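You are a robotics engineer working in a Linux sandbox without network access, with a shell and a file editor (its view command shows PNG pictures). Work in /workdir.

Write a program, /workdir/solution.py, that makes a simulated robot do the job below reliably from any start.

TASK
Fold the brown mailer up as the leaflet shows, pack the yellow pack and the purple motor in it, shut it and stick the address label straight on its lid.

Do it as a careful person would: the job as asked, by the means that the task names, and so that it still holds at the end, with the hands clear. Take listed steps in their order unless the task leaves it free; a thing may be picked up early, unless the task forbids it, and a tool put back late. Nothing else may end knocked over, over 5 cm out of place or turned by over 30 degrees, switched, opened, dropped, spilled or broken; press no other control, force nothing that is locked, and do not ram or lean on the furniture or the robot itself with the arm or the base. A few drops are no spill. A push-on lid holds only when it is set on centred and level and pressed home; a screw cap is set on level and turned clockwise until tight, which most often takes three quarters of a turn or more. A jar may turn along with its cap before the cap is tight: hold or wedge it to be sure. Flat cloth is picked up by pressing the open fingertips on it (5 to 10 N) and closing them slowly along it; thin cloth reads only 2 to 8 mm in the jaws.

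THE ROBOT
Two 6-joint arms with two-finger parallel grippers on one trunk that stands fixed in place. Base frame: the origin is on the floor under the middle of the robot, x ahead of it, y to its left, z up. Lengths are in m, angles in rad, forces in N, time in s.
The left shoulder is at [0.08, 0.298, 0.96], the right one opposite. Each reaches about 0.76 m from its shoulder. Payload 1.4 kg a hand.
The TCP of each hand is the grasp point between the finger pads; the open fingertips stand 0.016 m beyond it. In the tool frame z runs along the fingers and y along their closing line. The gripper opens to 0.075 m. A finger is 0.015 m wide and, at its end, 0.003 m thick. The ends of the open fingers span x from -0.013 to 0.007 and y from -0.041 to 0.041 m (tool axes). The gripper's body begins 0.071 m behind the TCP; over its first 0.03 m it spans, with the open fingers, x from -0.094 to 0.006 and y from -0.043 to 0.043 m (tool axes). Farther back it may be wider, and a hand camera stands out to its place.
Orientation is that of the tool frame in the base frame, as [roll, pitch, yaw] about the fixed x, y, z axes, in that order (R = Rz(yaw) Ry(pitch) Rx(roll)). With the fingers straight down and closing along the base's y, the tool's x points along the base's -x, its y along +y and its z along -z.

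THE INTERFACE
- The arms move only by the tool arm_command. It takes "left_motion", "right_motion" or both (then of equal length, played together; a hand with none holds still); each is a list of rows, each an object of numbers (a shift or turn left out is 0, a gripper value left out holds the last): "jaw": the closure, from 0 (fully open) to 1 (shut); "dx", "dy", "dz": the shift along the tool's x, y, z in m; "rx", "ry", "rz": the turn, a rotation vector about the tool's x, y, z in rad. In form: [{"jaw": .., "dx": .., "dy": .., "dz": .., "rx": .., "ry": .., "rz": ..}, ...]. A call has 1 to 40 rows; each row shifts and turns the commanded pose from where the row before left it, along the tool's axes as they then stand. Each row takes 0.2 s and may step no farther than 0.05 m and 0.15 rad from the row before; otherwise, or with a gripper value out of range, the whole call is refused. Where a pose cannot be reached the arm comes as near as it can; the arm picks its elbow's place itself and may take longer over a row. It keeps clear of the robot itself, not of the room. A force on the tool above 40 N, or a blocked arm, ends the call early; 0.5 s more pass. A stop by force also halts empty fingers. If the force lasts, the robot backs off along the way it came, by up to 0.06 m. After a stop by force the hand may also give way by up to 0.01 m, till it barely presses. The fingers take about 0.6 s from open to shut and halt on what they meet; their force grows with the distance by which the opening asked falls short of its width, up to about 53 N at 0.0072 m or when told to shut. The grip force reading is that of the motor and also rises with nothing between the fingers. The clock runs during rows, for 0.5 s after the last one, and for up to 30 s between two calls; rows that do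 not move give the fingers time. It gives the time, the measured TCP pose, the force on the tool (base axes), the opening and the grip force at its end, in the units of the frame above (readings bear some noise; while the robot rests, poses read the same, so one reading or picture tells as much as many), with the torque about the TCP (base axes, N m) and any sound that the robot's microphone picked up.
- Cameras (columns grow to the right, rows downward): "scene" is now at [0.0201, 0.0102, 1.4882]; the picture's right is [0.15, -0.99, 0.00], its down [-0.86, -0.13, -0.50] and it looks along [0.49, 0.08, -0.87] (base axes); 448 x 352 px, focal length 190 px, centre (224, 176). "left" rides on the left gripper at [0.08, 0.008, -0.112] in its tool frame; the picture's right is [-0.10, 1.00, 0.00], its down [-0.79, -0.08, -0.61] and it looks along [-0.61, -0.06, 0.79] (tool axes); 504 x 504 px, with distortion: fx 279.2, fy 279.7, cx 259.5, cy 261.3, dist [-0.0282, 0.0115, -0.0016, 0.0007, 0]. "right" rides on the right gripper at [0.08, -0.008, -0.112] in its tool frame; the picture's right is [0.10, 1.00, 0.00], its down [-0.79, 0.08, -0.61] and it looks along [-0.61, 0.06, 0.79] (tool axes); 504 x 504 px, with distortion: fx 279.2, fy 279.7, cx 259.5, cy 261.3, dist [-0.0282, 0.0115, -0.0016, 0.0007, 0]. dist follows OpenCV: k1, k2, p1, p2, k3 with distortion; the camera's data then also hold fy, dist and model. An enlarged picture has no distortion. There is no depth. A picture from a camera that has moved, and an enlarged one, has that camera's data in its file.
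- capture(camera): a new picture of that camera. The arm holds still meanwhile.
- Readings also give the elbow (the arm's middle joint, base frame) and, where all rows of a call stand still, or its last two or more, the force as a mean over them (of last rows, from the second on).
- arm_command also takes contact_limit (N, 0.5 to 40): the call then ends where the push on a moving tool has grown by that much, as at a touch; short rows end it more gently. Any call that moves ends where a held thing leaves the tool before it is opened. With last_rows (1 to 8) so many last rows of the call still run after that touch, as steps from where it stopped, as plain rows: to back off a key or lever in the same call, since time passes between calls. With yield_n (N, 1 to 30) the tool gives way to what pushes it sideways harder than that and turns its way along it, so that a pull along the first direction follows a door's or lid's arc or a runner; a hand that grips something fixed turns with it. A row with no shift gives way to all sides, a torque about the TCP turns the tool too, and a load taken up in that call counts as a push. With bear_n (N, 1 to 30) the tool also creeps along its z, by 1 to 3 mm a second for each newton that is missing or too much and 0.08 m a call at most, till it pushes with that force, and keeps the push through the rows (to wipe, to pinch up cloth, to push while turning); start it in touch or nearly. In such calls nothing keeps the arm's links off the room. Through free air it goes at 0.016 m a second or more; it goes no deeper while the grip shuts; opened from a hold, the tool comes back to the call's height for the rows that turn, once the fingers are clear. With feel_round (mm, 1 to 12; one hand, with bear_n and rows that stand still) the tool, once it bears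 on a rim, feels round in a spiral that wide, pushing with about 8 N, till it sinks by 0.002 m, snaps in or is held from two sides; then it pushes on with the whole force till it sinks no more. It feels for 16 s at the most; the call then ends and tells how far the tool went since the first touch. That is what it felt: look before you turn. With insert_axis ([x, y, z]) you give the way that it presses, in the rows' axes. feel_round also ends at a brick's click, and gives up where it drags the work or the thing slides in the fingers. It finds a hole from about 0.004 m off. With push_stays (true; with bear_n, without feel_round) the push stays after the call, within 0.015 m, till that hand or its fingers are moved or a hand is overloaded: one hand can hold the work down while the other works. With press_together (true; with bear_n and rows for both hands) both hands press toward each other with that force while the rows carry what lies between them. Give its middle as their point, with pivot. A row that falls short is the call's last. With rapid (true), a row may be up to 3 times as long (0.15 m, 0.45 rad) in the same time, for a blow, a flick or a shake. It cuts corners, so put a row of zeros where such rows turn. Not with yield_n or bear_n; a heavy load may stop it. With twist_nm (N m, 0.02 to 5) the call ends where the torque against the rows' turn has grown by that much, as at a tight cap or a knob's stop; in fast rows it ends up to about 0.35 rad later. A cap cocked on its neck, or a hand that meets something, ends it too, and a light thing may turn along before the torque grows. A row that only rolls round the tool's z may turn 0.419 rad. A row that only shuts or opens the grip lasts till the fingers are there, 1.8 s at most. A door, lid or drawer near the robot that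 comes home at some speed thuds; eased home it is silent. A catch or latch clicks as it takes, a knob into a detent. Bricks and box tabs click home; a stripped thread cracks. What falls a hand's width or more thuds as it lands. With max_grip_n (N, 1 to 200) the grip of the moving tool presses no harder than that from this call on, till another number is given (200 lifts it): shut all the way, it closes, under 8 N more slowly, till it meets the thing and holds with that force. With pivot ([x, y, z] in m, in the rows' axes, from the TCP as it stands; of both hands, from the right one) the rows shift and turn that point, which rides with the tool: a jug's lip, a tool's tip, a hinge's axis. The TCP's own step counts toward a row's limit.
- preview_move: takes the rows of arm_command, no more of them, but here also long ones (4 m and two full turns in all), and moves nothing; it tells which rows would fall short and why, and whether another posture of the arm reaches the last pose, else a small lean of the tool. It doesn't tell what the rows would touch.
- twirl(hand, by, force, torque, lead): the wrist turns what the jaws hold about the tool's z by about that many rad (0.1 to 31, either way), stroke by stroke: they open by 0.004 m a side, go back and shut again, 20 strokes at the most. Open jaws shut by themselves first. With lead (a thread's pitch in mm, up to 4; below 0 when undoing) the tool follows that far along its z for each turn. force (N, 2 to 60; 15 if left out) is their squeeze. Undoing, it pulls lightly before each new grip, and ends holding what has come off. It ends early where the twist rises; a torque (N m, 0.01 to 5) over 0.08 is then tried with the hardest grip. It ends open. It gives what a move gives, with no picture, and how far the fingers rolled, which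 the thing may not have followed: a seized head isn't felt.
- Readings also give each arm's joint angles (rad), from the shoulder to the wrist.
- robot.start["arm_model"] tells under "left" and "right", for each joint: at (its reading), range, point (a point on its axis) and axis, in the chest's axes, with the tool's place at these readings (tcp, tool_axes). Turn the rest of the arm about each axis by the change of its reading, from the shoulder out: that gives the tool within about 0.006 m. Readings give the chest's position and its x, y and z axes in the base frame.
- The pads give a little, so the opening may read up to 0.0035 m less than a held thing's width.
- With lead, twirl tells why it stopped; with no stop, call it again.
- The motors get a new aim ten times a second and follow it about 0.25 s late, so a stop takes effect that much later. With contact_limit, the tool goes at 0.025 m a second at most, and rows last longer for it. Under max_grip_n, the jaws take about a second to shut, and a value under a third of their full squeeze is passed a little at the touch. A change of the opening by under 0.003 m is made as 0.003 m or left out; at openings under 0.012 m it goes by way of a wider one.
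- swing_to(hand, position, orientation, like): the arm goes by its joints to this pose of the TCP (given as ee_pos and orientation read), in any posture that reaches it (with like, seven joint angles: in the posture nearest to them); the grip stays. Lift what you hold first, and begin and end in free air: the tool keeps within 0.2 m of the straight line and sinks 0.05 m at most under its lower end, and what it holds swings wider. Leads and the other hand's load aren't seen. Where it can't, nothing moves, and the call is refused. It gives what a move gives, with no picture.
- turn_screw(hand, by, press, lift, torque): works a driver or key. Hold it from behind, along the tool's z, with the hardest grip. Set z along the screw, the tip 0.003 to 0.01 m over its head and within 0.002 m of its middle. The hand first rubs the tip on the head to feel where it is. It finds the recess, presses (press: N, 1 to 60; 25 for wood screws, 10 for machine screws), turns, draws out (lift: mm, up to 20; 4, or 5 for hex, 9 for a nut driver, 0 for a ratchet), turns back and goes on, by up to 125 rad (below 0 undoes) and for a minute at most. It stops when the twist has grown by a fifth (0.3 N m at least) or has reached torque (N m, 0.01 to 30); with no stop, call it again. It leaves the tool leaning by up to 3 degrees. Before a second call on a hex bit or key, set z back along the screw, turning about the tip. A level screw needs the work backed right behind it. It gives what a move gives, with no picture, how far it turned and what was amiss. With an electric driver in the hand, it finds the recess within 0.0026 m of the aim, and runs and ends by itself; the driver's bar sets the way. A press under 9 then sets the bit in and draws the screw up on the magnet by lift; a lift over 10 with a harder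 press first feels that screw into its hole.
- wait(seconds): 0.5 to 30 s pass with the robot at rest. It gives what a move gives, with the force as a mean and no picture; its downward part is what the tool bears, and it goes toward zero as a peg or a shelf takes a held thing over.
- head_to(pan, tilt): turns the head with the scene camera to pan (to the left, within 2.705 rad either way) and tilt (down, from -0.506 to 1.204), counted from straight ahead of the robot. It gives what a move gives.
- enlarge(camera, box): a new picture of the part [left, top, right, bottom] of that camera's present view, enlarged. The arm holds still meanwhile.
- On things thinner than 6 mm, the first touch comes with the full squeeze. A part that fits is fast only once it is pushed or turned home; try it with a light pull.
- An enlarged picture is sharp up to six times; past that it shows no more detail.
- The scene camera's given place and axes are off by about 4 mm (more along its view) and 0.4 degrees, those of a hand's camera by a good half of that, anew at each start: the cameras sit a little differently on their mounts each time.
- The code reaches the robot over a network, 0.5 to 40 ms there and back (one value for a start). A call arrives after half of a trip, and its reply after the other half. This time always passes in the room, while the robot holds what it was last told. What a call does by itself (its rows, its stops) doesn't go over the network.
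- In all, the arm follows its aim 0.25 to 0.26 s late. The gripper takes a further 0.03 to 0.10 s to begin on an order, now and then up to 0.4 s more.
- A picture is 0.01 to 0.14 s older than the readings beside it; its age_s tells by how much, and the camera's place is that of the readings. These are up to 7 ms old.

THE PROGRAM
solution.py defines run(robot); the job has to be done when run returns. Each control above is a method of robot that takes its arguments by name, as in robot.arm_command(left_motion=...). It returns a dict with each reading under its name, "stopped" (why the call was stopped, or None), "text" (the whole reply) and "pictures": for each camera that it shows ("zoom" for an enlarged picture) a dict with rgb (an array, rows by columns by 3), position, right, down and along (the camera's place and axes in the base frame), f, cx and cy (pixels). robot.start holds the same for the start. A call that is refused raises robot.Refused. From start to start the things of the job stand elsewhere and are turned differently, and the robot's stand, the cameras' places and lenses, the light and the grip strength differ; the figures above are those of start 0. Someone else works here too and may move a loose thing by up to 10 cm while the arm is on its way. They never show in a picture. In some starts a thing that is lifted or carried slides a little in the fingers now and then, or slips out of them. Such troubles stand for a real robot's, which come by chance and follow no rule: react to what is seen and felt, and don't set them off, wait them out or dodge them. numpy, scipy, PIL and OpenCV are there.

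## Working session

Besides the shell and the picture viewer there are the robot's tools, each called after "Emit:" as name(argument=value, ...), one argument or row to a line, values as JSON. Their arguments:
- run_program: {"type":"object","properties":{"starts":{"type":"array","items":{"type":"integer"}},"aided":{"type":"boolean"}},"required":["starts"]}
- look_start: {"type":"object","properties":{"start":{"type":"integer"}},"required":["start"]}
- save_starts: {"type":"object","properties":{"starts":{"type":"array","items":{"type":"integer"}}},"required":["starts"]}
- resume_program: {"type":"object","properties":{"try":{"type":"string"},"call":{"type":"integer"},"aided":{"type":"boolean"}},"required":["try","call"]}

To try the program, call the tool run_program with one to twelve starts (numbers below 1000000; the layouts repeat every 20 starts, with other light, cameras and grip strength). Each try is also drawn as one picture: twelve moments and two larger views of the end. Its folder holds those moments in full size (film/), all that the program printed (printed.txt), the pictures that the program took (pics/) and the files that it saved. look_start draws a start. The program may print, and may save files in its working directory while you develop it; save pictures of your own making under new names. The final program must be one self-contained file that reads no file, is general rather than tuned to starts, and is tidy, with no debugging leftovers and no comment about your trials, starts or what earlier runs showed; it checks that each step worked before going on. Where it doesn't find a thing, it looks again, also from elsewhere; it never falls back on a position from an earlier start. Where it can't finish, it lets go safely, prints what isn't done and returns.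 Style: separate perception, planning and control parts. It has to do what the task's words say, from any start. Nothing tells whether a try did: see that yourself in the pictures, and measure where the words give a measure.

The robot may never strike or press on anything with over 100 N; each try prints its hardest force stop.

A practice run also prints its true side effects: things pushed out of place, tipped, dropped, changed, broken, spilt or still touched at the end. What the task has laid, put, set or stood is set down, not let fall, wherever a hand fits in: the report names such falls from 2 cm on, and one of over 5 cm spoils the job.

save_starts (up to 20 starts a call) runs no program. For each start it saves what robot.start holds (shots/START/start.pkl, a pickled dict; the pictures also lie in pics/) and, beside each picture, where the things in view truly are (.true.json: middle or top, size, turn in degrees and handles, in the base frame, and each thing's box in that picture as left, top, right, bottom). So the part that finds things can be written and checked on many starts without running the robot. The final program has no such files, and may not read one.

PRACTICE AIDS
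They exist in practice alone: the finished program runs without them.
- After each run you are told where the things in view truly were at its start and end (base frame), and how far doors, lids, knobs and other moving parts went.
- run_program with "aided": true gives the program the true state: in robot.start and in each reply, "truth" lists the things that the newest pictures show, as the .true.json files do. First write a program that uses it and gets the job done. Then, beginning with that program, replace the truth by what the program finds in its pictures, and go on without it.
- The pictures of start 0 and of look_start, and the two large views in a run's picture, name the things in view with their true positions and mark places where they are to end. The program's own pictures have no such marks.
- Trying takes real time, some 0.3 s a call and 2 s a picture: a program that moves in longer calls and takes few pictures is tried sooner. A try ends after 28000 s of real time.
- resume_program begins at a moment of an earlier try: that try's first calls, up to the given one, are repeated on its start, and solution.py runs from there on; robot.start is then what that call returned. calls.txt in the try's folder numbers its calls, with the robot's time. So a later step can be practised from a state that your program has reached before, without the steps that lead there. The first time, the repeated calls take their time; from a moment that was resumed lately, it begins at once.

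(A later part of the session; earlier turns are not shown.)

```bash
cd /workdir && cat src/h_ctrl.py src/g_moves.py src/c_box.py
```

```text
# ======================================================================================
# Control: moving the hands
# ======================================================================================
class Hands:
    """Turns ways into the robot's rows, allowing for the arms' errors and softness."""

    def __init__(self, robot, arms):
        self.robot, self.arms, self.reading = robot, arms, robot.start
        self.commanded, self.way, self.bias, self.sounds = {}, {}, {}, []
        for hand in HANDS:
            self.take_as_it_stands(hand, Way(self.pose(hand), self.opening(hand)))

    def call(self, control, **arguments):
        try:
            reply = getattr(self.robot, control)(**arguments)
        except self.robot.Refused as refusal:
            raise Trouble(str(refusal)) from refusal
        if "left_ee_pos" in reply:
            self.reading = reply
        return reply

    def joints(self, hand):
        return np.array(self.reading[hand + "_joint angles"])[JOINTS]

    def opening(self, hand):
        return float(self.reading[hand + "_opening"])

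    def holds_something(self, hand):
        return self.opening(hand) > self.way[hand].opening + 0.012

    def pose(self, hand):
        arm, q, w = self.arms[hand], self.joints(hand), self.way.get(hand)
        return arm.true_pose(q - JOINT_FLEX * arm.torques(q, w.force, w.point) if w else q)

    def limb(self, hand):
        return Limb(self.arms[hand], self.joints(hand)[None], self.opening(hand))

    def miss(self, hand):
        """From where the tool's working point should be to where it is."""
        w = self.way[hand]
        return apply(self.pose(hand), w.point) - apply(w.T, w.point)

    def pose_as_read(self, hand):
        return pose(self.reading[hand + "_ee_pos"], Rotation.from_euler("xyz", self.reading[hand + "_orientation"]).as_matrix())

    def take_as_it_stands(self, hand, way):
        self.commanded[hand], self.way[hand], self.bias[hand] = self.pose_as_read(hand), way, np.zeros(3)

    def _row(self, hand, q, opening):
        step = inv(self.commanded[hand]) @ self.arms[hand].chain(q)[0]
        step = np.r_[step[:3, 3], rotvec(step[:3, :3])]
        step *= min(1, 0.049 / (np.linalg.norm(step[:3]) + 1e-9), 0.148 / (np.linalg.norm(step[3:]) + 1e-9))
        self.commanded[hand] = self.commanded[hand] @ twist(step)
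        return dict(zip(("dx", "dy", "dz", "rx", "ry", "rz"), step.tolist()),
                    jaw=float(np.clip(1 - opening / FULL_OPENING, 0, 1)))

    def _play(self, aims, carrying=False, **options):
        """Plays each hand's aims, which are joint angles and an opening. Card that slides between the fingers makes
        the robot stop as for a lost load; unless something is carried, the rest is played on."""
        count, done = max(map(len, aims.values())), 0
        for _ in range(count // 40 + 5):
            reply = self.call("arm_command", **options, **{
                hand + "_motion": [self._row(hand, *own[min(k, len(own) - 1)]) for k in range(done, min(done + 40, count))]
                for hand, own in aims.items()})
            self.sounds += re.findall(r"click|thud", reply["text"])
            stop = reply["stopped"] or "out of reach" in reply["text"] and "a pose is out of reach"
            if stop:
                for hand in aims:
                    self.take_as_it_stands(hand, self.way[hand])
                if carrying or "left the tool" not in stop:
                    break
                done, count = done + max(int(re.search(r"row (\d+)", reply["text"])[1]) - 1, 0), count + 1
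            else:
                done += 40
                if done >= count:
                    return
        self.way.update({hand: Way(self.pose(hand), self.way[hand].opening) for hand in aims})
        raise Trouble(stop)

    def follow(self, legs, **options):
        """Takes the hands through legs, each a way for every hand that moves and the length of a row."""
        aims, last = {hand: [] for ways, _ in legs for hand in ways}, dict(self.way)
        for ways, step in legs:
            count = max(self._rows_needed(last[hand], w, step) for hand, w in ways.items())
            for hand in aims:
                arm, a, b = self.arms[hand], last[hand], ways.get(hand, last[hand])
                for share in np.arange(1, count + 1) / count:
                    q = arm.joints_for(shifted(blend(a.T, b.T, share, b.point), self.bias[hand]))
                    q = q + (1 - share) * arm.lead(q, a.force, a.point) + share * arm.lead(q, b.force, b.point)
                    if arm.slack(q) < -0.05:
                        raise Trouble(f"the {hand} hand cannot reach")
                    aims[hand].append((q, a.opening + share * (b.opening - a.opening)))
                last[hand] = b
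        self.way = last
        self._play(aims, **options)

    def go(self, hand, *ways, step=0.02, **options):
        self.follow([({hand: w}, step) for w in ways], **options)

    def wait(self, seconds):
        self.call("wait", seconds=seconds)

    @staticmethod
    def _rows_needed(a, b, step):
        return int(np.ceil(max(0.5, np.linalg.norm(apply(a.T, b.point) - apply(b.T, b.point)) / step,
                               np.linalg.norm(a.T[:3, 3] - b.T[:3, 3]) / 0.035, np.linalg.norm(a.force - b.force) / 3,
                               np.linalg.norm(rotvec(a.T[:3, :3].T @ b.T[:3, :3])) / 0.12,
                               abs(a.opening - b.opening) / 0.02) - 1e-6))

    def settle(self, hand, within=0.001):
        """In free air: aims past the way by what the joints' friction leaves."""
        for _ in range(3):
            miss = self.miss(hand)
            if np.linalg.norm(miss) < within or np.linalg.norm(self.bias[hand]) > 0.008:
                return
            self.bias[hand] = self.bias[hand] - np.clip(miss, -0.004, 0.004)
            self.go(hand, self.way[hand])

    def _joint_path(self, hand, goal, scene, other, load):
        """Joint angles, a row apart, that take a hand to a way through free air."""
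        arm = self.arms[hand]
        q, there = arm.solve(self.commanded[hand]), arm.joints_for(goal.T)
        vias = route(arm, scene, q, there, goal.opening, other, load) if arm.slack(there) > -0.04 else None
        if vias is None:
            return None
        path = []
        for via in vias:
            T = arm.chain(np.linspace(q, via, 100))[0]
            steps = inv(T[:-1]) @ T[1:]
            rows = np.r_[0, np.cumsum(np.maximum(np.linalg.norm(steps[:, :3, 3], axis=1) / 0.047,
                                                 Rotation.from_matrix(steps[:, :3, :3]).magnitude() / 0.143))]
            shares = np.interp(np.linspace(0, rows[-1], int(rows[-1]) + 2), rows, np.linspace(0, 1, 100))[1:]
            path += [q + share * (via - q) for share in shares]
            q = via
        return np.array(path + [there])

    def travel(self, goals, scene, load=None):
        """Takes hands to their ways through free air: together where they keep apart, else one by one."""
        for order in (list(goals), list(goals)[::-1]):
            limbs, paths = {hand: self.limb(hand) for hand in HANDS}, {}
            for hand in order:
                paths[hand] = self._joint_path(hand, goals[hand], scene, limbs[other_than(hand)], load)
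                if paths[hand] is None:
                    break
                limbs[hand] = Limb(self.arms[hand], paths[hand][-1:], goals[hand].opening)
            else:
                break
        else:
            raise NoRoom("no free route for the " + " and ".join(goals) + " hand")
        delay = 0
        while len(order) == 2 and delay < len(paths[order[0]]):
            time = np.arange(max(len(paths[order[0]]), len(paths[order[1]]) + delay))
            a, b = (Limb(self.arms[hand], paths[hand][np.clip(time - late, 0, len(paths[hand]) - 1)], FULL_OPENING)
                    for hand, late in zip(order, (0, delay)))
            room = a.room_to_limb(b)
            if room.min() >= min(0.03, room[0] - 0.002, room[-1] - 0.002):
                break
            delay += 3
        aims = {hand: [(self.arms[hand].solve(self.commanded[hand]), self.way[hand].opening)] * late
                + [(q, goals[hand].opening) for q in paths[hand]] for hand, late in zip(order, (0, delay))}
        for hand in goals:
            self.way[hand], self.bias[hand] = goals[hand], np.zeros(3)
        self._play(aims, carrying=load is not None)


# ======================================================================================
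# Control: taking pictures
# ======================================================================================
class Eyes:
    """Takes pictures and gives them the true poses of their cameras."""

    def __init__(self, hands):
        self.hands, self.mount, self.board = hands, np.eye(4), None
        self.whole = View(hands.robot.start["pictures"]["scene"])

    def turn_head(self, pan, tilt):
        self.hands.call("head_to", pan=pan, tilt=tilt)
        self.whole = View(self.hands.call("capture", camera="scene")["pictures"]["scene"])

    def zoom(self, P, margin):
        """An enlarged picture from the head that shows these points with a margin (m) round them."""
        size, pixels = self.whole.size, self.whole.pixels(np.vstack([P + margin * (X + Y), P - margin * (X + Y)]))
        half = np.clip((np.ptp(pixels, axis=0) / size).max(), 1 / 8, 1) * size / 2
        middle = np.clip((pixels.min(0) + pixels.max(0)) / 2, half, size - half)
        box = np.r_[middle - half, middle + half].round().astype(int).tolist()
        view = View(self.hands.call("enlarge", camera="scene", box=box)["pictures"]["zoom"])
        view.T = view.T @ self.mount
        return self._masked(view)

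    def from_hand(self, hand):
        """A picture from a hand's camera, and that camera's pose on the tool as it is given."""
        view = View(self.hands.call("capture", camera=hand)["pictures"][hand])
        camera = inv(self.hands.pose_as_read(hand)) @ view.T
        view.T = self.hands.pose(hand) @ self.hands.arms[hand].mount @ camera
        return self._masked(view), camera

    def _masked(self, view):
        """The table has the colour of card, so only what shows against the board counts; nor do the hands."""
        parts = [apply(self.hands.pose(hand), part) for hand in HANDS for part in hand_parts(self.hands.opening(hand))]
        ahead = [view.pixels(P) for P in parts if apply(inv(view.T), P)[:, 2].min() > 0.02]
        view.hidden = cv2.dilate(paint(view.card.shape, ahead), np.ones((9, 9))) > 0
        view.card *= ~view.hidden
        if self.board is not None:
            rim = np.linspace(self.board, np.roll(self.board, 1, 0), 30).reshape(-1, 3)
            view.card *= paint(view.card.shape, [view.pixels(rim)])
            view.bench = paint(view.card.shape, [view.pixels(rim + 0.1 * np.sign(rim - rim.mean(0)) * (0.4, 1, 0) + 0.02 * Z)]) > 0
        return view


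# ======================================================================================
# Planning: the ways of the fingertips, in the frame of the mailer
# ======================================================================================
TIP_HALF_WIDTH = 0.007
SET_SHARE = 0.56           # of the angle at which a crease is held for some seconds, it keeps this share
SHUT_FINGERS = np.array([p for s in np.arange(0, 0.081, 0.005) for p in finger_corners(0, s)]) - TIP
LID_AND_WINGS = both_halves([(0.126, 0.11), (0.126, 0.28)])
FRONT_AND_EARS = both_halves([(0.127, -0.1165), (0.127, -0.05)])
BLANK_BARS = both_halves([(0.218, -0.046), (0.218, 0.046)]), both_halves([(0.066, -0.1165), (0.066, 0.27)])
PUSHED_EDGES = np.array([[(side * u, v, 0), (side * out_u, out_v, 0)] for side in (-1, 1) for u, v, out_u, out_v in (
    (0.07, -0.1165, 0, -1), (0.1272, -0.085, 1, 0), (0.195, -0.047, 0, -1), (0.195, 0.047, 0, 1), (0.128, 0.176, 1, 0), (0.067, 0.245, 1, 0))])

# Of each item: where it is gripped, its widths there, the quarter turns between grips, the squeeze, points that the
# fingers keep off, the turn after which it looks the same, where it is set down in the mailer (u, v, yaw), the play in
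# that yaw, and the span of u in which it may end.
ITEMS = {"pack": dict(grip=(0, 0, 0.004), widths=np.array([0.04, 0.056]), every=1, squeeze=9, spared=[(0, 0, -0.1)],
                        alike=180, seat=(0.02, 0.004, 90), turns=(0, 0), span=(0.026, 0.044)),
         "motor": dict(grip=(0.019, 0, -0.007), widths=np.array([0.026, 0.026]), every=2, squeeze=30, alike=0,
                        spared=[(0.006, y, z) for y in (-0.014, 0.014) for z in (-0.01, 0.002)] + [(-0.026, 0, 0.018)],
                        seat=(-0.021, 0.004, 0), turns=(-22, 22), span=(-0.031, -0.008))}
LABEL_SEAT = pose([0.008, 0.001, 0.0665])


def tip_reach(R, direction, opening=0.0):
    """How far the fingertips stand out from their middle in a direction."""
    return TIP_HALF_WIDTH * np.abs(dot(R[..., 0], direction)) + (opening / 2 + FINGER_END) * np.abs(dot(R[..., 1], direction))


def pad(R, opening, direction):
    """The end of the pad that faces in this direction."""
    return vec(0, -np.sign(dot(R[..., 1], direction)) * opening / 2, TIP[2])


def straddling(box, u, v, heading, tilt, opening=0.06):
    """Both fingertips set on the flat card, apart, so that it can neither slide nor turn."""
    R = aim(heading, tilt, heading + 180)
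    return way(box, vec(u, v, CARD / 2 + tip_reach(R, Z)), R, opening)


def scooping(box, hinge, outward, length, angle, R, opening, squeeze=0.0, lift=0.0, depth=0.0):
    """A pad against the free edge of a panel that has risen by this angle; it is carried by friction."""
    along, normal = cos(angle) * outward + sin(angle) * Z, cos(angle) * Z - sin(angle) * outward
    point = pad(R, opening, -outward) - vec(0, 0, depth)
    height = tip_reach(R, Z) - CARD / 2
    return way(box, hinge + length * along + height[..., None] * Z, R, opening, point, lift * normal - squeeze * along)


def sweeping(frame, outline, u, v, R, push=0.0, parts=()):
    """Shut fingers with the axes R (base frame) against the outer face of a panel that lies at this frame.

    Of the parts of the panel, they should touch the first and stay off the others."""
    R = frame[:3, :3].T @ R
    P = vec(u, v, 0)[..., None, :] + SHUT_FINGERS @ np.swapaxes(R, -1, -2)
    reach = [(P[..., 2] - np.maximum(beyond(part, P), 0)).max(-1) for part in (outline, *parts)]
    w = way(frame, vec(u, v, -reach[0] - CARD / 2), R, force=vec(0, 0, push))
    w.room = 0.009 + 1.5 * (reach[1] - np.max(reach[2:], 0)) if parts else PLENTY
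    return w


def rectangle(u0, u1, v0, v1):
    return np.array([(u0, v0), (u1, v0), (u1, v1), (u0, v1)])


def with_one_finger(shut, opening, direction):
    """The way of shut fingers, made by the one of the open fingers that lies toward this direction."""
    point = pad(shut.T[..., :3, :3], opening, -direction)
    return Way(shut.T @ pose(TIP - point), opening, point, shut.force)


def pinching(frame, place, heading, flip, opening=0.0):
    """The jaws round a panel that lies at this frame, the fingers pointing along `heading` in its plane."""
    z = vec(cos(heading), sin(heading), 0)
    y = (np.sign(flip) + 0 * heading)[..., None] * Z
    return way(frame, place, np.stack([np.cross(y, z), y, z], -1), opening)


def leaning(across, lean):
    """Tool axes with the jaws closing along u: the tips swung toward +u by `across`, and toward +v by `lean`."""
    return rot(vec(0, -rad(across), 0)) @ aim(90, lean, -90)


def between(first, last, share):
    return [a + share * (b - a) for a, b in zip(first, last)]


# ======================================================================================
# The mailer: its panels, in the frame of its base (x to the right, y to the lid, z up)
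# ======================================================================================
CARD = 0.003
BACK_CREASE = np.array([0, 0.0515, 0])
HINGES = {"base": None, "front": ("base", (0, -0.0515, 0), -X), "back": ("base", (0, 0.0515, 0), X),
          "lid": ("back", (0, 0.1165, 0), X), "tuck": ("lid", (0, 0.216, 0), X)}


def both_halves(half):
    return np.array(half + [(-u, v) for u, v in half[::-1]])


OUTLINES = {"base": both_halves([(0.083, -0.0515), (0.083, 0.0515)]),
            "front": both_halves([(0.080, -0.1165), (0.080, -0.0515)]),
            "back": both_halves([(0.080, 0.0515), (0.080, 0.1165)]),
            "lid": both_halves([(0.0724, 0.1165), (0.0724, 0.216)]),
            "tuck": both_halves([(0.068, 0.216), (0.067, 0.255), (0.062, 0.269), (0.050, 0.275)])}
EAR = np.array([(0.080, 0.0545), (0.1272, 0.0545), (0.1272, 0.099), (0.103, 0.1135), (0.080, 0.1135)])
for side, tag in ((-1, "L"), (1, "R")):
    for name, parent, crease, outline in (
            ("front_ear", "front", 0.080, EAR * (1, -1)), ("back_ear", "back", 0.080, EAR),
            ("outer", "base", 0.083, [(0.083, -0.053), (0.148, -0.053), (0.148, 0.053), (0.083, 0.053)]),
            ("top", "outer" + tag, 0.148, [(0.148, -0.049), (0.155, -0.049), (0.155, 0.049), (0.148, 0.049)]),
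            ("inner", "top" + tag, 0.155, [(0.155, -0.049), (0.2182, -0.0455), (0.2182, 0.0455), (0.155, 0.049)]),
            ("wing", "lid", 0.0724, [(0.0724, 0.118), (0.095, 0.124), (0.115, 0.140), (0.128, 0.162), (0.128, 0.19),
                                     (0.0724, 0.209)])):
        HINGES[name + tag] = (parent, (side * crease, 0, 0), -side * Y)
        OUTLINES[name + tag] = np.array(outline) * (side, 1)


def fold(name, angle):
    _, point, axis = HINGES[name]
    return turn_about(np.array(point), np.multiply.outer(rad(angle), axis))


def panel_pose(name, angles):
    """Carries points of the flat blank to where they lie on this panel at these fold angles (degrees)."""
    if name == "base":
        return np.eye(4)
    return panel_pose(HINGES[name][0], angles) @ fold(name, angles[name])


def beyond(outline, P):
    """How far points lie outside a convex outline; inside it, less than zero."""
    edge = np.roll(outline, -1, 0) - outline
    normal = np.c_[edge[:, 1], -edge[:, 0]] / np.linalg.norm(edge, axis=1)[:, None]
    normal *= np.sign(dot(normal, outline - outline.mean(0)))[:, None]
    return np.max([P[..., 0] * x + P[..., 1] * y - level for (x, y), level in zip(normal, dot(normal, outline))], 0)


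def spread_over(outline, gap=0.009):
    """Points along the rim of a panel and over its face."""
    rim = [np.linspace(a, b, int(np.linalg.norm(b - a) / gap) + 1, endpoint=False)
           for a, b in zip(outline, np.roll(outline, -1, 0))]
    grid = np.stack(np.meshgrid(*[np.arange(a, b, 1.6 * gap) for a, b in zip(outline.min(0), outline.max(0))]), -1)
    P = np.vstack(rim + [grid[beyond(outline, grid) < -0.006]])
    return np.c_[P, np.zeros(len(P))]


PANEL_POINTS = {name: spread_over(outline) for name, outline in OUTLINES.items()}
```

```bash
cd /workdir && cat src/f_plan.py && sed -n 1,330p src/i_steps.py
```

```text
# ======================================================================================
# Planning: hand poses for a piece of work, and routes between them
# ======================================================================================
class Way:
    """A place for a point of the tool, the tool's axes, the jaws' opening and the push, in the base frame."""

    def __init__(self, T, opening=0.0, point=TIP, force=(0, 0, 0)):
        self.T, self.opening, self.point, self.force = T, opening, np.asarray(point, float), np.asarray(force, float)
        self.room = PLENTY

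    def pushing(self, force):
        return Way(self.T, self.opening, self.point, force)

    def opened(self, opening):
        return Way(self.T, opening, self.point, self.force)

    def moved(self, shift):
        return Way(shifted(self.T, shift), self.opening, self.point)

    def backed(self, distance):
        return self.moved(-distance * self.T[..., :3, 2])


def way(frame, place, R, opening=0.0, point=TIP, force=(0, 0, 0)):
    """A Way that is given in another frame."""
    return Way(frame @ pose(np.asarray(place) - turned(R, point), R), opening, point, turned(frame[..., :3, :3], force))


@dataclass
class Stage:
    """One moment of a piece of work: the scene then, the hands' ways and what their fingers touch."""
    scene: Scene
    ways: dict
    touched: dict
    anchored: bool = False     # the ways do not go by the mailer's place
    step: float = 0.02         # length of the rows that lead here
    free: bool = False         # the hands come here by any free route ...
    load: tuple = None         # ... maybe with a block in the jaws
    pause: float = None        # seconds of rest
    settle: bool = False       # the working hand makes good what it lags
    check: object = None       # raises Trouble unless all is well
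    grip: float = None         # the greatest squeeze from here on
    weighed: bool = True


class Script:
    """The stages of a piece of work for a working and a holding hand; what is not given anew stays as it is."""

    def __init__(self, hand, scene, touched=(), held=(), anchored=False):
        self.hand, self.scene, self.anchored, self.ways, self.stages = hand, scene, anchored, {}, []
        self.touched = {hand: touched, other_than(hand): held}

    def add(self, work=None, hold=None, scene=None, **manner):
        given = {self.hand: work, other_than(self.hand): hold}
        self.ways = {**self.ways, **{hand: w for hand, w in given.items() if w}}
        self.scene = scene or self.scene
        self.stages.append(Stage(self.scene, self.ways, self.touched, self.anchored, **manner))

    def via(self, *given, **manner):
        """A stage that lies so near to others that its room need not be looked at."""
        self.add(*given, weighed=False, **manner)

    def or_else(self, **angles):
        """The last stage has to leave room at these angles, too."""
        self.stages.append(Stage(self.scene.but(**angles), self.ways, self.touched, step=None))


def leeway(arms, stages, cost, limit, moves=None):
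    """For each candidate: the least room (m) that the arms have in these stages, and its cost with that of the
    tight places added. Candidates whose cost passes the limit are given up.

    With `moves`, the mailer is first taken along these displacements, and the work is done at the last one."""
    count, joints, stages = len(cost), {}, [stage for stage in stages if stage.weighed]
    least, cost = np.full(count, PLENTY), cost.copy()

    def weigh(room, which=slice(None), weight=1):
        least[which] = np.minimum(least[which], room)
        cost[which] += weight * np.maximum(WANTED_ROOM - room, 0) ** 3 / WANTED_ROOM ** 2

    if moves:
        before, *between, after = (stages[0].scene.room_to_move(moved) for moved in moves)
        weigh(np.minimum(after, np.min(between, 0) + 0.008 - np.minimum(before, 0.004)), weight=4)
    for stage in stages:
        for hand, w in stage.ways.items():
            if w not in joints:
                arm, moved = arms[hand], moves[-1] if moves and not stage.anchored else np.eye(4)
                q = np.broadcast_to(arm.joints_for(moved @ w.T, 2), (count, 6))
                joints[w] = [q, q + arm.lead(q, turned(moved[..., :3, :3], w.force), w.point) if w.force.any() else q]
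                slack = np.minimum(arm.slack(np.array(joints[w])).min(0), arm.slack(arm.solve(inv(arm.foot) @ moved @ w.T)))
                weigh(np.minimum(w.room, 0.004 + 0.08 * slack))
    cost[np.argsort(cost)[300:]] += 1
    limit = min(limit, 1.0)
    for stage in stages:
        alive = np.flatnonzero(cost <= limit)
        if not len(alive):
            break
        limbs = {hand: [Limb(arms[hand], q[alive], w.opening, truly) for q, truly in zip(joints[w], (True, False))]
                 for hand, w in stage.ways.items()}
        for hand, (true, aimed) in limbs.items():
            room = stage.scene.room(true, stage.touched[hand], moved=moves[-1][alive] if moves else None)
            weigh(np.minimum(room, aimed.room_to_trunk()), alive)
        if len(limbs) == 2:
            weigh(np.min([a.room_to_limb(b) for a, b in zip(limbs["left"], limbs["right"])], 0), alive)
    return least, np.where(cost <= limit, cost, cost + 1)


def breed(judge, ranges, seed=0, hint=None, rounds=16, count=160, kept=16):
    """Values in these ranges of which the judge thinks best, with the room and the cost that it gives them."""
    rng = np.random.default_rng(seed)
    low, high = np.array(list(ranges.values()), float).T
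    values = rng.uniform(low, high, (1200, len(low)))
    if hint:
        known = [name in hint for name in ranges]
        values[:1 if all(known) else 300, known] = [hint[name] for name in ranges if name in hint]
    best = np.zeros((0, len(low) + 2))
    for turn in range(rounds):
        least, cost = judge(dict(zip(ranges, values.T)), best[-1, -1] if turn else np.inf)
        best = np.vstack([best, np.c_[values, least, cost]])
        best = best[np.argsort(best[:, -1])[:kept]]
        a, b, c = best[rng.integers(kept, size=(3, count)), :-2]
        step = rng.normal(size=a.shape) * (high - low) * 10 ** rng.uniform(-1.7, -0.5, (count, 1))
        values = a + (b - c) * rng.uniform(-0.4, 0.6, (count, 1)).clip(0) + step * (rng.uniform(size=a.shape) < 0.35)
        values = np.clip(values, low, high)
    return dict(zip(ranges, best[0])), best[0, -2], best[0, -1]


HANDY_PLACE = pose([0.42, 0, 0], rot(-Z * np.pi / 2))
RELOCATIONS = dict(shift_x=(-0.12, 0.12), shift_y=(-0.16, 0.16), swing=(-60, 60))


def awkwardness(box):
    """A cost that grows as the mailer stands farther from the place where both arms reach it best."""
    return 0.02 * np.linalg.norm((box - HANDY_PLACE)[..., :2, 3], axis=-1) + 0.003 * np.abs(yaw_of(inv(HANDY_PLACE) @ box))


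def relocation(box, share, shift_x, shift_y, swing):
    return pose(share * vec(shift_x, shift_y, 0)) @ turn_about(box[:3, 3], vec(0, 0, rad(share * swing)))


class Plan:
    """The best values for a hand's script, with the mailer where it is or where it had better be."""

    def __init__(self, arms, scene, script_of, hand, ranges, dislike, seed, hint, elsewhere=False):
        def parted(values):
            return {name: values[name] for name in ranges}, {name: values.get(name, 0.0) for name in RELOCATIONS}

        def judge(values, limit):
            own, place = parted(values)
            cost = 0 * next(iter(own.values())) + (dislike(**own) if dislike else 0)
            moves = [relocation(scene.box, share, **place) for share in np.linspace(0, 1, 7)]
            return leeway(arms, script_of(hand, **own).stages, cost + awkwardness(moves[-1] @ scene.box), limit, elsewhere and moves)

        values, self.room, self.cost = breed(judge, {**ranges, **RELOCATIONS} if elsewhere else ranges, seed, hint, 26 if elsewhere else 16)
        self.hand, (self.values, place) = hand, parted(values)
        self.move = relocation(scene.box, 1, **place)


JOINT_REACH = np.array([0.45, 0.45, 0.4, 0.3, 0.22, 0.15])     # m of hand travel per rad, roughly


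def joint_line(a, b, step=0.025):
    return np.linspace(a, b, int(np.linalg.norm((b - a) * JOINT_REACH) / step) + 2)


def route(arm, scene, start, goal, opening, other, load=None):
    """Joint angles that lead from start to goal clear of the scene and the other limb, or None."""
    def room(q):
        limb = Limb(arm, q, opening, load=load)
        least = np.minimum(scene.room(limb, tips_may_touch=False), limb.room_to_limb(other))
        return np.minimum(least, limb.points[..., 2].min(-1) - scene.floor)

    ends = room(np.array([start, goal]))

    def free(q, spare=0.0):
        wanted = 0.02
        for end, there in zip((start, goal), ends):
            wanted = np.minimum(wanted, there - 0.002 + 0.12 * np.linalg.norm((q - end) * JOINT_REACH, axis=1))
        return room(q) >= wanted + spare

    def joined(a, b):
        return free(joint_line(a, b)).all()

    if joined(start, goal):
        return [goal]
    rng, nodes, known = np.random.default_rng(0), np.array([start, goal]), {}
    for spread in (0.04, 0.07, 0.11, 0.16):
        vias = start + rng.uniform(-0.2, 1.2, (400, 1)).clip(0, 1) * (goal - start)
        T = arm.chain(vias)[0]
        back, up = rng.uniform(-1, 2, (2, 400, 1)).clip(0) * spread
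        vias = arm.solve(shifted(T, up * Z - back * T[:, :3, 2])) + rng.normal(size=(400, 6)) * rng.uniform(size=(400, 1)) * spread / JOINT_REACH
        vias = vias[arm.slack(vias) > 0.05]
        nodes = np.vstack([nodes, vias[free(vias, 0.006)] if len(vias) else vias])
        length = cdist(nodes * JOINT_REACH, nodes * JOINT_REACH)
        graph = np.where(length <= np.sort(length, 1)[:, [min(12, len(nodes) - 1)]], length, 0)
        for _ in range(40):
            for edge in [edge for edge, fine in known.items() if not fine]:
                graph[edge] = graph[edge[::-1]] = 0
            before, path = dijkstra(graph, False, 1, True)[1], [0]
            while path[-1] not in (1, -9999):
                path.append(before[path[-1]])
            if path[-1] != 1:
                break
            edges = list(zip(path, path[1:]))
            known.update({edge: joined(*nodes[list(edge)]) for edge in edges if edge not in known})
            if all(known[edge] for edge in edges):
                kept = [0]
                while kept[-1] < len(path) - 1:
                    kept.append(next(k for k in range(len(path) - 1, 0, -1)
                                     if k == kept[-1] + 1 or joined(nodes[path[kept[-1]]], nodes[path[k]])))
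                return [nodes[path[k]] for k in kept[1:]]
    return None


def viewpoints(arm, scene, other, view, camera, count=8):
    """Joint angles, as unlike each other as can be, from which a hand's camera (at this pose on the tool) sees the blank."""
    rng, middle = np.random.default_rng(0), apply(scene.box, BACK_CREASE)
    home = np.degrees(np.arctan2(*(arm.base - middle)[1::-1]))
    T = pose(middle + rng.uniform((-0.2, -0.2, 0.08), (0.12, 0.2, 0.17), (5000, 3)),
             aim(*rng.uniform((0, 0, home - 130), (360, 60, home + 130), (5000, 3)).T))
    T = T[arm.slack(arm.solve(T)) > 0.2]
    pixels = view.pixels(apply(view.T @ inv(T @ camera) @ scene.box, EDGE_POINT[EDGE_CUT]))
    seen = (view.shows(pixels, 25) & (sample(np.float32(view.hidden), pixels) < 0.5)).mean(1)
    q = arm.solve(T[np.argsort(-seen)[:max((seen > 0.55).sum(), 60)]])
    limb = Limb(arm, q, 0)
    q = q[np.minimum(scene.room(limb, tips_may_touch=False), limb.room_to_limb(other) - 0.02) > 0.029]
    chosen = [0]
    for _ in range(count - 1):
        chosen.append(np.argmax(cdist(q, q[chosen]).min(1)))
    for k in range(1, count):
        chosen[k:] = sorted(chosen[k:], key=lambda later: np.linalg.norm(q[later] - q[chosen[k - 1]]))
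    return q[chosen]


# ======================================================================================
# The job, step by step
# ======================================================================================
class Steps:
    def plan(self, what, script_of, ranges_of, dislike=None, hands=HANDS, movable=True):
        """The script for a piece of work, with the working hand and the values that leave the most room.

        Where it is much easier with the mailer elsewhere, the mailer is taken there instead."""
        def best(elsewhere):
            plans = [Plan(self.arms, self.scene, script_of, hand, ranges_of(hand), dislike, self.attempt,
                          self.hints.get((what, hand, self.attempt)), elsewhere) for hand in hands]
            self.hints.update({(what, plan.hand, self.attempt): plan.values for plan in plans})
            return self.chosen(what, min(plans, key=lambda plan: plan.cost), elsewhere)

        here = best(False)
        if movable and here.room < 0.008 + 0.004 * self.attempt and self.relocations[what, self.attempt] < 1 + 2 * (here.room < 0):
            there = best(True)
            if there.cost < 0.7 * here.cost and there.room > -0.002:
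                self.relocations[what, self.attempt] += 1
                self.carry(there.move)
                raise Postponed
        if here.room < -0.002:
            raise NoRoom("no room to " + what)
        return script_of(here.hand, **here.values)

    def perform(self, script):
        self.script = script
        self.hands.travel(script.stages[0].ways, self.scene)
        self.check_unmoved()
        legs = []
        stages = [stage for stage in script.stages[1:] if stage.step]
        for stage in stages:
            if stage.free:
                self.hands.travel({hand: w for hand, w in stage.ways.items() if w is not self.hands.way[hand]}, stage.scene, stage.load)
                continue
            legs.append((stage.ways, stage.step))
            if stage.pause is not None or stage.settle or stage is stages[-1]:
                self.hands.follow(legs, **({"max_grip_n": stage.grip} if stage.grip else {}))
                legs, self.scene = [], stage.scene
                if stage.settle:
                    self.hands.settle(script.hand)
                if stage.pause:
                    self.hands.wait(stage.pause)
                self.note(stage)
                if stage.check:
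                    stage.check()

    def home_bearing(self, hand):
        """The direction from the mailer to an arm's foot, in the mailer's frame."""
        u, v, _ = apply(inv(self.scene.box), self.arms[hand].base)
        return np.degrees(np.arctan2(v, u))

    def stance(self, hand, prefix="", tilt=(0, 48)):
        """Ranges of heading, tilt and roll that suit an arm."""
        home = self.home_bearing(hand)
        return {prefix + "heading": (home + 50, home + 310), prefix + "tilt": tilt, prefix + "roll": (home - 125, home + 125)}

    def pin(self, hand, tilt=(-35, 48)):
        """Ranges of heading and tilt for the hand that holds the card down while this one works."""
        home = self.home_bearing(other_than(hand))
< truncated lines 296-336 >
...out(place, vec(-rad(slant), 0, 0)), place, 90 + skew, flip, 0.05)
            hold = straddling(box, hold_u, hold_v + 0.032 * abs(cos(hold_heading)), hold_heading, hold_tilt)
            before = scoop(0, 0).moved(-0.009 * forward)
            s = Script(hand, tipped(start), ["front", "front_earL", "front_earR"])
            s.via(before.moved(0.025 * Z), hold.moved(0.025 * Z))
            s.via(before.moved(0.002 * Z), hold.moved(0.003 * Z), step=0.012)
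            s.via(before.pushing(-3 * Z), hold.pushing(-16 * Z), pause=0)
            s.via(scoop(0, 0).pushing(forward - 5 * Z), step=0.004)
            s.via(scoop(0).pushing(5.5 * forward - 6 * Z), hold.pushing(-16 * Z - 2 * forward), pause=0)
            s.add(scoop(0))
            for angle in (1, 4, 10, 20):
                s.via(scoop(angle), step=0.009)
            s.add(scoop(scooped), None, tipped(scooped), step=0.009, pause=0, check=self.caught(hand, forward))
            s.via(scoop(22, 0.5), hold.pushing(-16 * Z), step=0.03)
            s.via(scoop(low, 0.1), None, tipped(low), step=0.03)
            s.via(scoop(low, 0).moved(-0.008 * forward))
            s.add(grip.backed(0.03), step=0.03)
            s.add(grip, pause=0)
            s.via(bending(14, 42)[0].opened(0.018), step=0.01)
            s.add(*bending(14, 42), pause=0.5)
            s.via(*bending(35, 28, 2.4 * Z), step=0.03)
            s.via(*bending(55, 20, 2.4 * Z), step=0.03)
            s.add(*bending(top, 16, 2.4 * Z), step=0.03, pause=6)
            s.via(*bending(55, 22), step=0.03)
            s.via(None, hold)
            s.via(None, hold.backed(0.04), step=0.03)
            s.add(None, hold.moved(0.1 * Z + 0.12 * self.arms[other_than(hand)].side * Y), step=0.035, pause=0)
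            s.via(*bending(40, 35), step=0.03)
            s.via(*bending(20, 50), step=0.03)
            for angle in (70, 92):
                then = scene.but(back=rest, front=angle)
                s.add(pinching(then.panel("front"), place, 90 + skew, flip).pushing(-3 * Z), None, then, step=0.03)
            s.stages[-1].pause = 2
            done = pinching(scene.but(front=70).panel("front"), place, 90 + skew, flip)
            s.via(done)
            s.via(done.opened(0.05))
            s.via(done.opened(0.05).backed(0.05), None, scene.but(back=rest, front=48), step=0.03)
            return s

        self.perform(self.plan("raise the front wall", script_of, lambda hand: dict(
            scoop_u=(-0.07, 0.07), scoop_flip=(-1, 1), u=(-0.062, 0.062), flip=(-1, 1), slant=(25, 48), skew=(-45, 45),
            hold_u=(-0.06, 0.06), hold_v=(0.078, 0.108), **self.pin(hand)),
            lambda scoop_u, u, hold_u, skew, **_: 0.05 * abs(scoop_u - hold_u) + 0.01 * (abs(u) < 0.028)
            + 0.01 * (abs(scoop_u) < 0.022) + 3e-5 * abs(skew), movable=False))

    def press_flat(self, script, work, hold, force):
        """Stages that set the holding fingers on the card, which may stand tipped, and press it down."""
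        ends = apply(hold.T, [(0, y * hold.opening / 2, TIP[2]) for y in (-1, 1)])
        rise = apply(self.scene.box @ inv(script.scene.box), ends) - ends
        rise = np.where(rise[..., 0, 2:] > rise[..., 1, 2:], rise[..., 0, :], rise[..., 1, :])
        script.add(work, hold.moved(rise + 0.03 * Z), self.scene)
        script.via(None, hold.moved(rise + 0.004 * Z), step=0.015)
        script.via(None, hold.moved(0.002 * Z), step=0.012)
        script.via(None, hold.pushing(-force * Z), self.scene.laid_flat(), pause=0)

    def sweep(self, script, name, at, angles, away, dwell, or_else=lambda angle: ()):
        """Stages in which shut fingers bend a crease through these angles, hold it there and let it spring back."""
        scene, start, top = script.scene, angles[0], angles[-1]
        end = SET_SHARE * top
        script.add(at(start))
        for k, angle in enumerate(angles[1:], 1):
            script.add(at(angle, np.clip((angle - start) / 30, 0, 1)), None, scene.but(**{name: angle}),
                       pause=dwell if angle == top else None)
            for angles_then in or_else(angle):
                script.or_else(**angles_then)
        for angle in np.linspace(top, end - 8, 5)[1:]:
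            script.via(at(angle), step=0.03)
        script.add(at(end - 8).backed(away), None, scene.but(**{name: end}), step=0.03)

    def crease_front(self, top=144):
        """Bends the front wall right over, so that it springs back to upright."""
        scene = self.scene.laid_flat()
        angles = np.linspace(scene.angles["front"] - 4, top, 7)

        def script_of(hand, u, heading, tilt, roll, follow, hold_u, hold_v, hold_heading, hold_tilt):
            def at(angle, load=0.0):
                R = scene.box[:3, :3] @ rot(-X * rad(follow * (angle - top))[..., None]) @ aim(heading, tilt, roll)
                return sweeping(scene.but(front=angle).panel("front"), FRONT_AND_EARS, -side * u, -0.103, R,
                                load * np.interp(angle, [125, top], [3.8, 11]))
            side, s = self.arms[hand].side, Script(hand, scene, ["front"])
            hold = straddling(scene.box, side * hold_u, hold_v - 0.022 * abs(cos(hold_heading)), hold_heading, hold_tilt, 0.04)
            self.press_flat(s, at(angles[0]).backed(0.04), hold, 20)
            self.sweep(s, "front", at, angles, 0.04, 12)
            s.via(None, hold)
            s.via(None, hold.moved(0.05 * Z))
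            return s

        self.perform(self.plan("fold the front wall", script_of, lambda hand: dict(
            u=(0.022, 0.065), follow=(0, 0.4), hold_u=(-0.02, 0.07), hold_v=(0.03, 0.043), **self.stance(hand, tilt=(10, 55)),
            **self.pin(hand)),
            lambda u, hold_u, heading, tilt, **_: 0.15 * (u + hold_u) + 3e-4 * np.maximum(30 - tilt * sin(heading), 0)))

    def crease_back(self, top=147):
        """Bends the back wall right over, by the lid and at last by its own rim, so that it springs back to upright."""
        scene = self.scene.laid_flat()
        angles = np.r_[np.linspace(scene.angles["back"] - 4, 95, 4), 110, 122, 133]

        def script_of(hand, first_u, last_u, first_v, last_v, follow, heading, tilt, roll, hold_u, hold_heading, hold_tilt, **last):
            def at(angle, load=0.0, slid=0.0):
                stance = between((heading, tilt, roll), last.values(), slid)
                R = scene.box[:3, :3] @ rot(X * rad((1 - slid) * follow * (angle - top))[..., None]) @ aim(*stance)
                u, v = between((first_u, first_v), (last_u, last_v), np.interp(angle, [angles[0], 100], [0, 1]))
                v = v + slid * (0.106 - v)
                return sweeping(scene.but(back=angle).panel("lid"), LID_AND_WINGS, -side * u, v, R, load * 0.24 / (v - 0.0515))
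            side, s = self.arms[hand].side, Script(hand, scene, ["lid", "back", "wingL", "wingR"])
            hold = straddling(scene.box, side * hold_u, 0, hold_heading, hold_tilt, 0.072)
            self.press_flat(s, at(angles[0]).backed(0.07), hold, 22)
            s.add(at(angles[0]))
            for angle in angles[1:]:
                s.add(at(angle, np.clip((angle - angles[0]) / 30, 0, 1)), None, scene.but(back=angle))
            for slid in (0.5, 1):
                w = at(131, 0.9, slid)
                s.add(w.pushing(w.force - 0.45 * np.linalg.norm(w.force, axis=-1)[..., None] * s.scene.panel("back")[:3, 1]))
            s.add(at(top, 0, 1).pushing(scene.box[:3, :3] @ [0, -4.5, -13.5]), None, scene.but(back=top), pause=14)
            s.via(at(133, 1, 1), step=0.03)
            s.via(at(133, 1, 0.5), step=0.03)
            for angle in np.linspace(133, 72, 5):
                s.via(at(angle, 0.5 * (angle > 100)), step=0.03)
            s.add(at(72).backed(0.07), None, scene.but(back=80), step=0.03)
            s.via(None, hold)
            s.via(None, hold.moved(0.05 * Z))
            return s

        self.perform(self.plan("fold the back wall", script_of, lambda hand: dict(
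            first_u=(0.05, 0.095), last_u=(0, 0.062), first_v=(0.165, 0.19), last_v=(0.16, 0.2), follow=(0, 0.5), hold_u=(0.14, 0.195),
            **self.stance(hand, tilt=(30, 70)), **self.pin(hand, (-48, 48)), **self.stance(hand, "last_", (0, 50))),
            lambda first_u, last_u, last_v, hold_u, heading, roll, last_heading, last_roll, **_:
            0.15 * first_u + 0.02 * (last_u + hold_u) / (last_v - 0.05) + 2e-5 * (abs(heading - last_heading) + abs(roll - last_roll))))

    # ---- ears and side walls ---------------------------------------------------------
    def hold_front(self, script, work, hold_u, hold_skew, hold_flip, upright=88):
        """Stages that take the front wall in the jaws, set it upright and press it on the board; gives the last ones."""
        scene = script.scene
        place = vec(self.arms[script.hand].side * hold_u, -0.094, 0)
        grip, hold = (pinching(scene.but(front=angle).panel("front"), place, 90 + hold_skew, hold_flip)
                      for angle in (scene.angles["front"], upright))
        script.touched = {**script.touched, other_than(script.hand): ["front"]}
        script.add(work, grip.opened(0.03).backed(0.045))
        script.add(None, grip.opened(0.03), pause=0)
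        script.via(None, grip, pause=0.5, check=self.gripped(other_than(script.hand), "front wall"))
        script.via(None, hold.pushing(-12 * Z), scene.but(front=upright), pause=0)
        return hold, grip, grip.opened(0.03), grip.opened(0.03).backed(0.05)

    HOLD_FRONT = dict(hold_u=(0.028, 0.055), hold_skew=(-50, 50), hold_flip=(-1, 1))

    def fold_ear(self, wall, tag, top=156):
        """Pushes an ear in until it nearly lies on its wall, so that it springs back to square."""
        scene, name = self.scene.laid_flat(), wall + "_ear" + tag
        side, end = 1 if tag == "R" else -1, 1 if wall == "back" else -1
        angles = np.linspace(scene.angles[name] - 10, top, 8)
        leant = scene.angles["back"]
        parts = [part * (side, end) for part in (rectangle(0.105, 0.127, 0.0545, 0.08 if wall == "back" else 0.099),
                                                 rectangle(0.06, 0.095, 0.0515, 0.1165), rectangle(0.08, 0.127, 0.092, 0.105))]

        def script_of(hand, v, heading, tilt, roll, last_heading, last_tilt, last_roll, turn_at, **hold):
            def at(angle, load=0.0):
                stance = between((heading, tilt, roll), (last_heading, last_tilt, last_roll), np.clip(0.5 + (angle - turn_at) / 130, 0, 1))
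                then = scene.but(front=88, back=np.interp(angle, [80, 130], [leant + 6, 66]), **{name: angle})
                return sweeping(then.panel(name), OUTLINES[name], side * 0.115, end * v, scene.box[:3, :3] @ aim(*stance), load * 2.3,
                                parts[:2 + (wall == "back")])
            s = Script(hand, scene, [name])
            release = self.hold_front(s, at(angles[0]).backed(0.06), **hold)
            self.sweep(s, name, at, angles, 0.07, 2, lambda angle: [{"back": leant + 12 if angle < 110 else 60}][:wall == "back"])
            for w in release:
                s.via(None, w)
            return s

        self.perform(self.plan("fold the " + name, script_of, lambda hand: dict(
            **self.HOLD_FRONT, **self.stance(hand, tilt=(0, 58)), **self.stance(hand, "last_"), turn_at=(50, 100), v=(0.064, 0.074)),
            lambda v, heading, roll, last_heading, last_roll, tilt, last_tilt, **_:
            0.05 * v + 1e-5 * (abs(heading - last_heading) + abs(roll - last_roll) + tilt + last_tilt), [HANDS[side > 0]]))

    def set_back_wall(self, goal):
        """The back crease has some friction: a push on a wing, from behind or from the front, sets the wall's lean."""
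        scene = self.scene.laid_flat()
        face = np.sign(goal - scene.angles["back"])
        start = scene.angles["back"] - 9 * face

        def script_of(hand, u, heading, tilt, roll, **hold):
            def at(angle, push=0.0):
                frame = scene.but(back=angle).panel(wing) @ np.diag([face, 1, face, 1])
                return sweeping(frame, OUTLINES[wing] * (face, 1), face * side * u, 0.172, scene.box[:3, :3] @ aim(heading, tilt, roll), push)
            side = -self.arms[hand].side
            wing = "wing" + "LR"[int(side > 0)]
            s = Script(hand, scene, [wing])
            release = self.hold_front(s, at(start).backed(0.05), **hold)
            s.add(at(start))
            s.add(at(goal, 0.5), None, s.scene.but(back=goal), step=0.008, pause=1)
            s.add(at(goal - 13 * face), step=0.006)
            s.add(at(goal - 13 * face).backed(0.05))
            for w in release:
                s.via(None, w)
            return s

        self.perform(self.plan("set the back wall's lean", script_of, lambda hand: dict(
            **self.HOLD_FRONT, u=(0.1, 0.115), **self.stance(hand, tilt=(20, 70))), lambda u, **_: 0.1 * u))

    def roll_side(self, tag):
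        """Tips the mailer to get a finger under a side flap, stands the flap against the ears and rolls it over them:
        one finger bends the inner wall down while the other backs the outer wall, until the tab clicks home."""
        scene, side = self.scene.laid_flat(), 1 if tag == "R" else -1
        box, inward = scene.box, -side * scene.box[:3, 0]
        names = [part + tag for part in ("outer", "top", "inner")]
        rest, kink = scene.angles[names[0]], scene.angles[names[1]] + scene.angles[names[2]]
        first = max(rest, 24)
        flat = rest + kink / 2 < first
        tipping = box @ pose(0.016 * Z) @ turn_about(-side * 0.083 * X, -side * Y * rad(8)) @ inv(box)

        def script_of(hand, v, lean, first_lean, first_across, across, **hold):
            def bent(outer, over):
                return s.scene.but(box, **dict(zip(names, (outer, min(0.7 * over, 90), max(0.3 * over, over - 90)))))

            def pushed(outer, over, load=1.0):
                tilt, leant = between((first_across, first_lean), (across, lean), np.interp(outer + over - kink, [62, 102], [0, 1]))
                shut = sweeping(bent(outer, over).panel(names[2]), OUTLINES[names[2]], side * 0.199, v,
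                                box[:3, :3] @ leaning(-side * tilt, leant), load * np.interp(over, [kink, kink + 50], [1.2, 2.8]))
                return with_one_finger(shut, np.interp(outer + over - kink, [36, 67], [0.012, 0.07]), inward)

            def straddled(over, gap, tilt, lever):
                tip = apply(panel_pose(names[2], bent(90, over).angles), vec(side * (0.155 + lever), 0, -CARD / 2))
                opening = (0.0845 + gap - side * tip[0]) / cos(tilt)
                R = leaning(-side * tilt, lean)
                return way(box, vec(tip[0], v, tip[2]), R, opening, pad(R, opening, side * X), -(2 + sin(over)) * Z)

            s = Script(hand, scene, names + ["front_ear" + tag, "back_ear" + tag])
            under = pushed(first - 0.1 * kink, kink - 5 - 0.1 * kink, 0)
            outside = under.moved(-0.04 * inward)
            release = self.hold_front(s, outside.moved(0.02 * Z), **hold)
```

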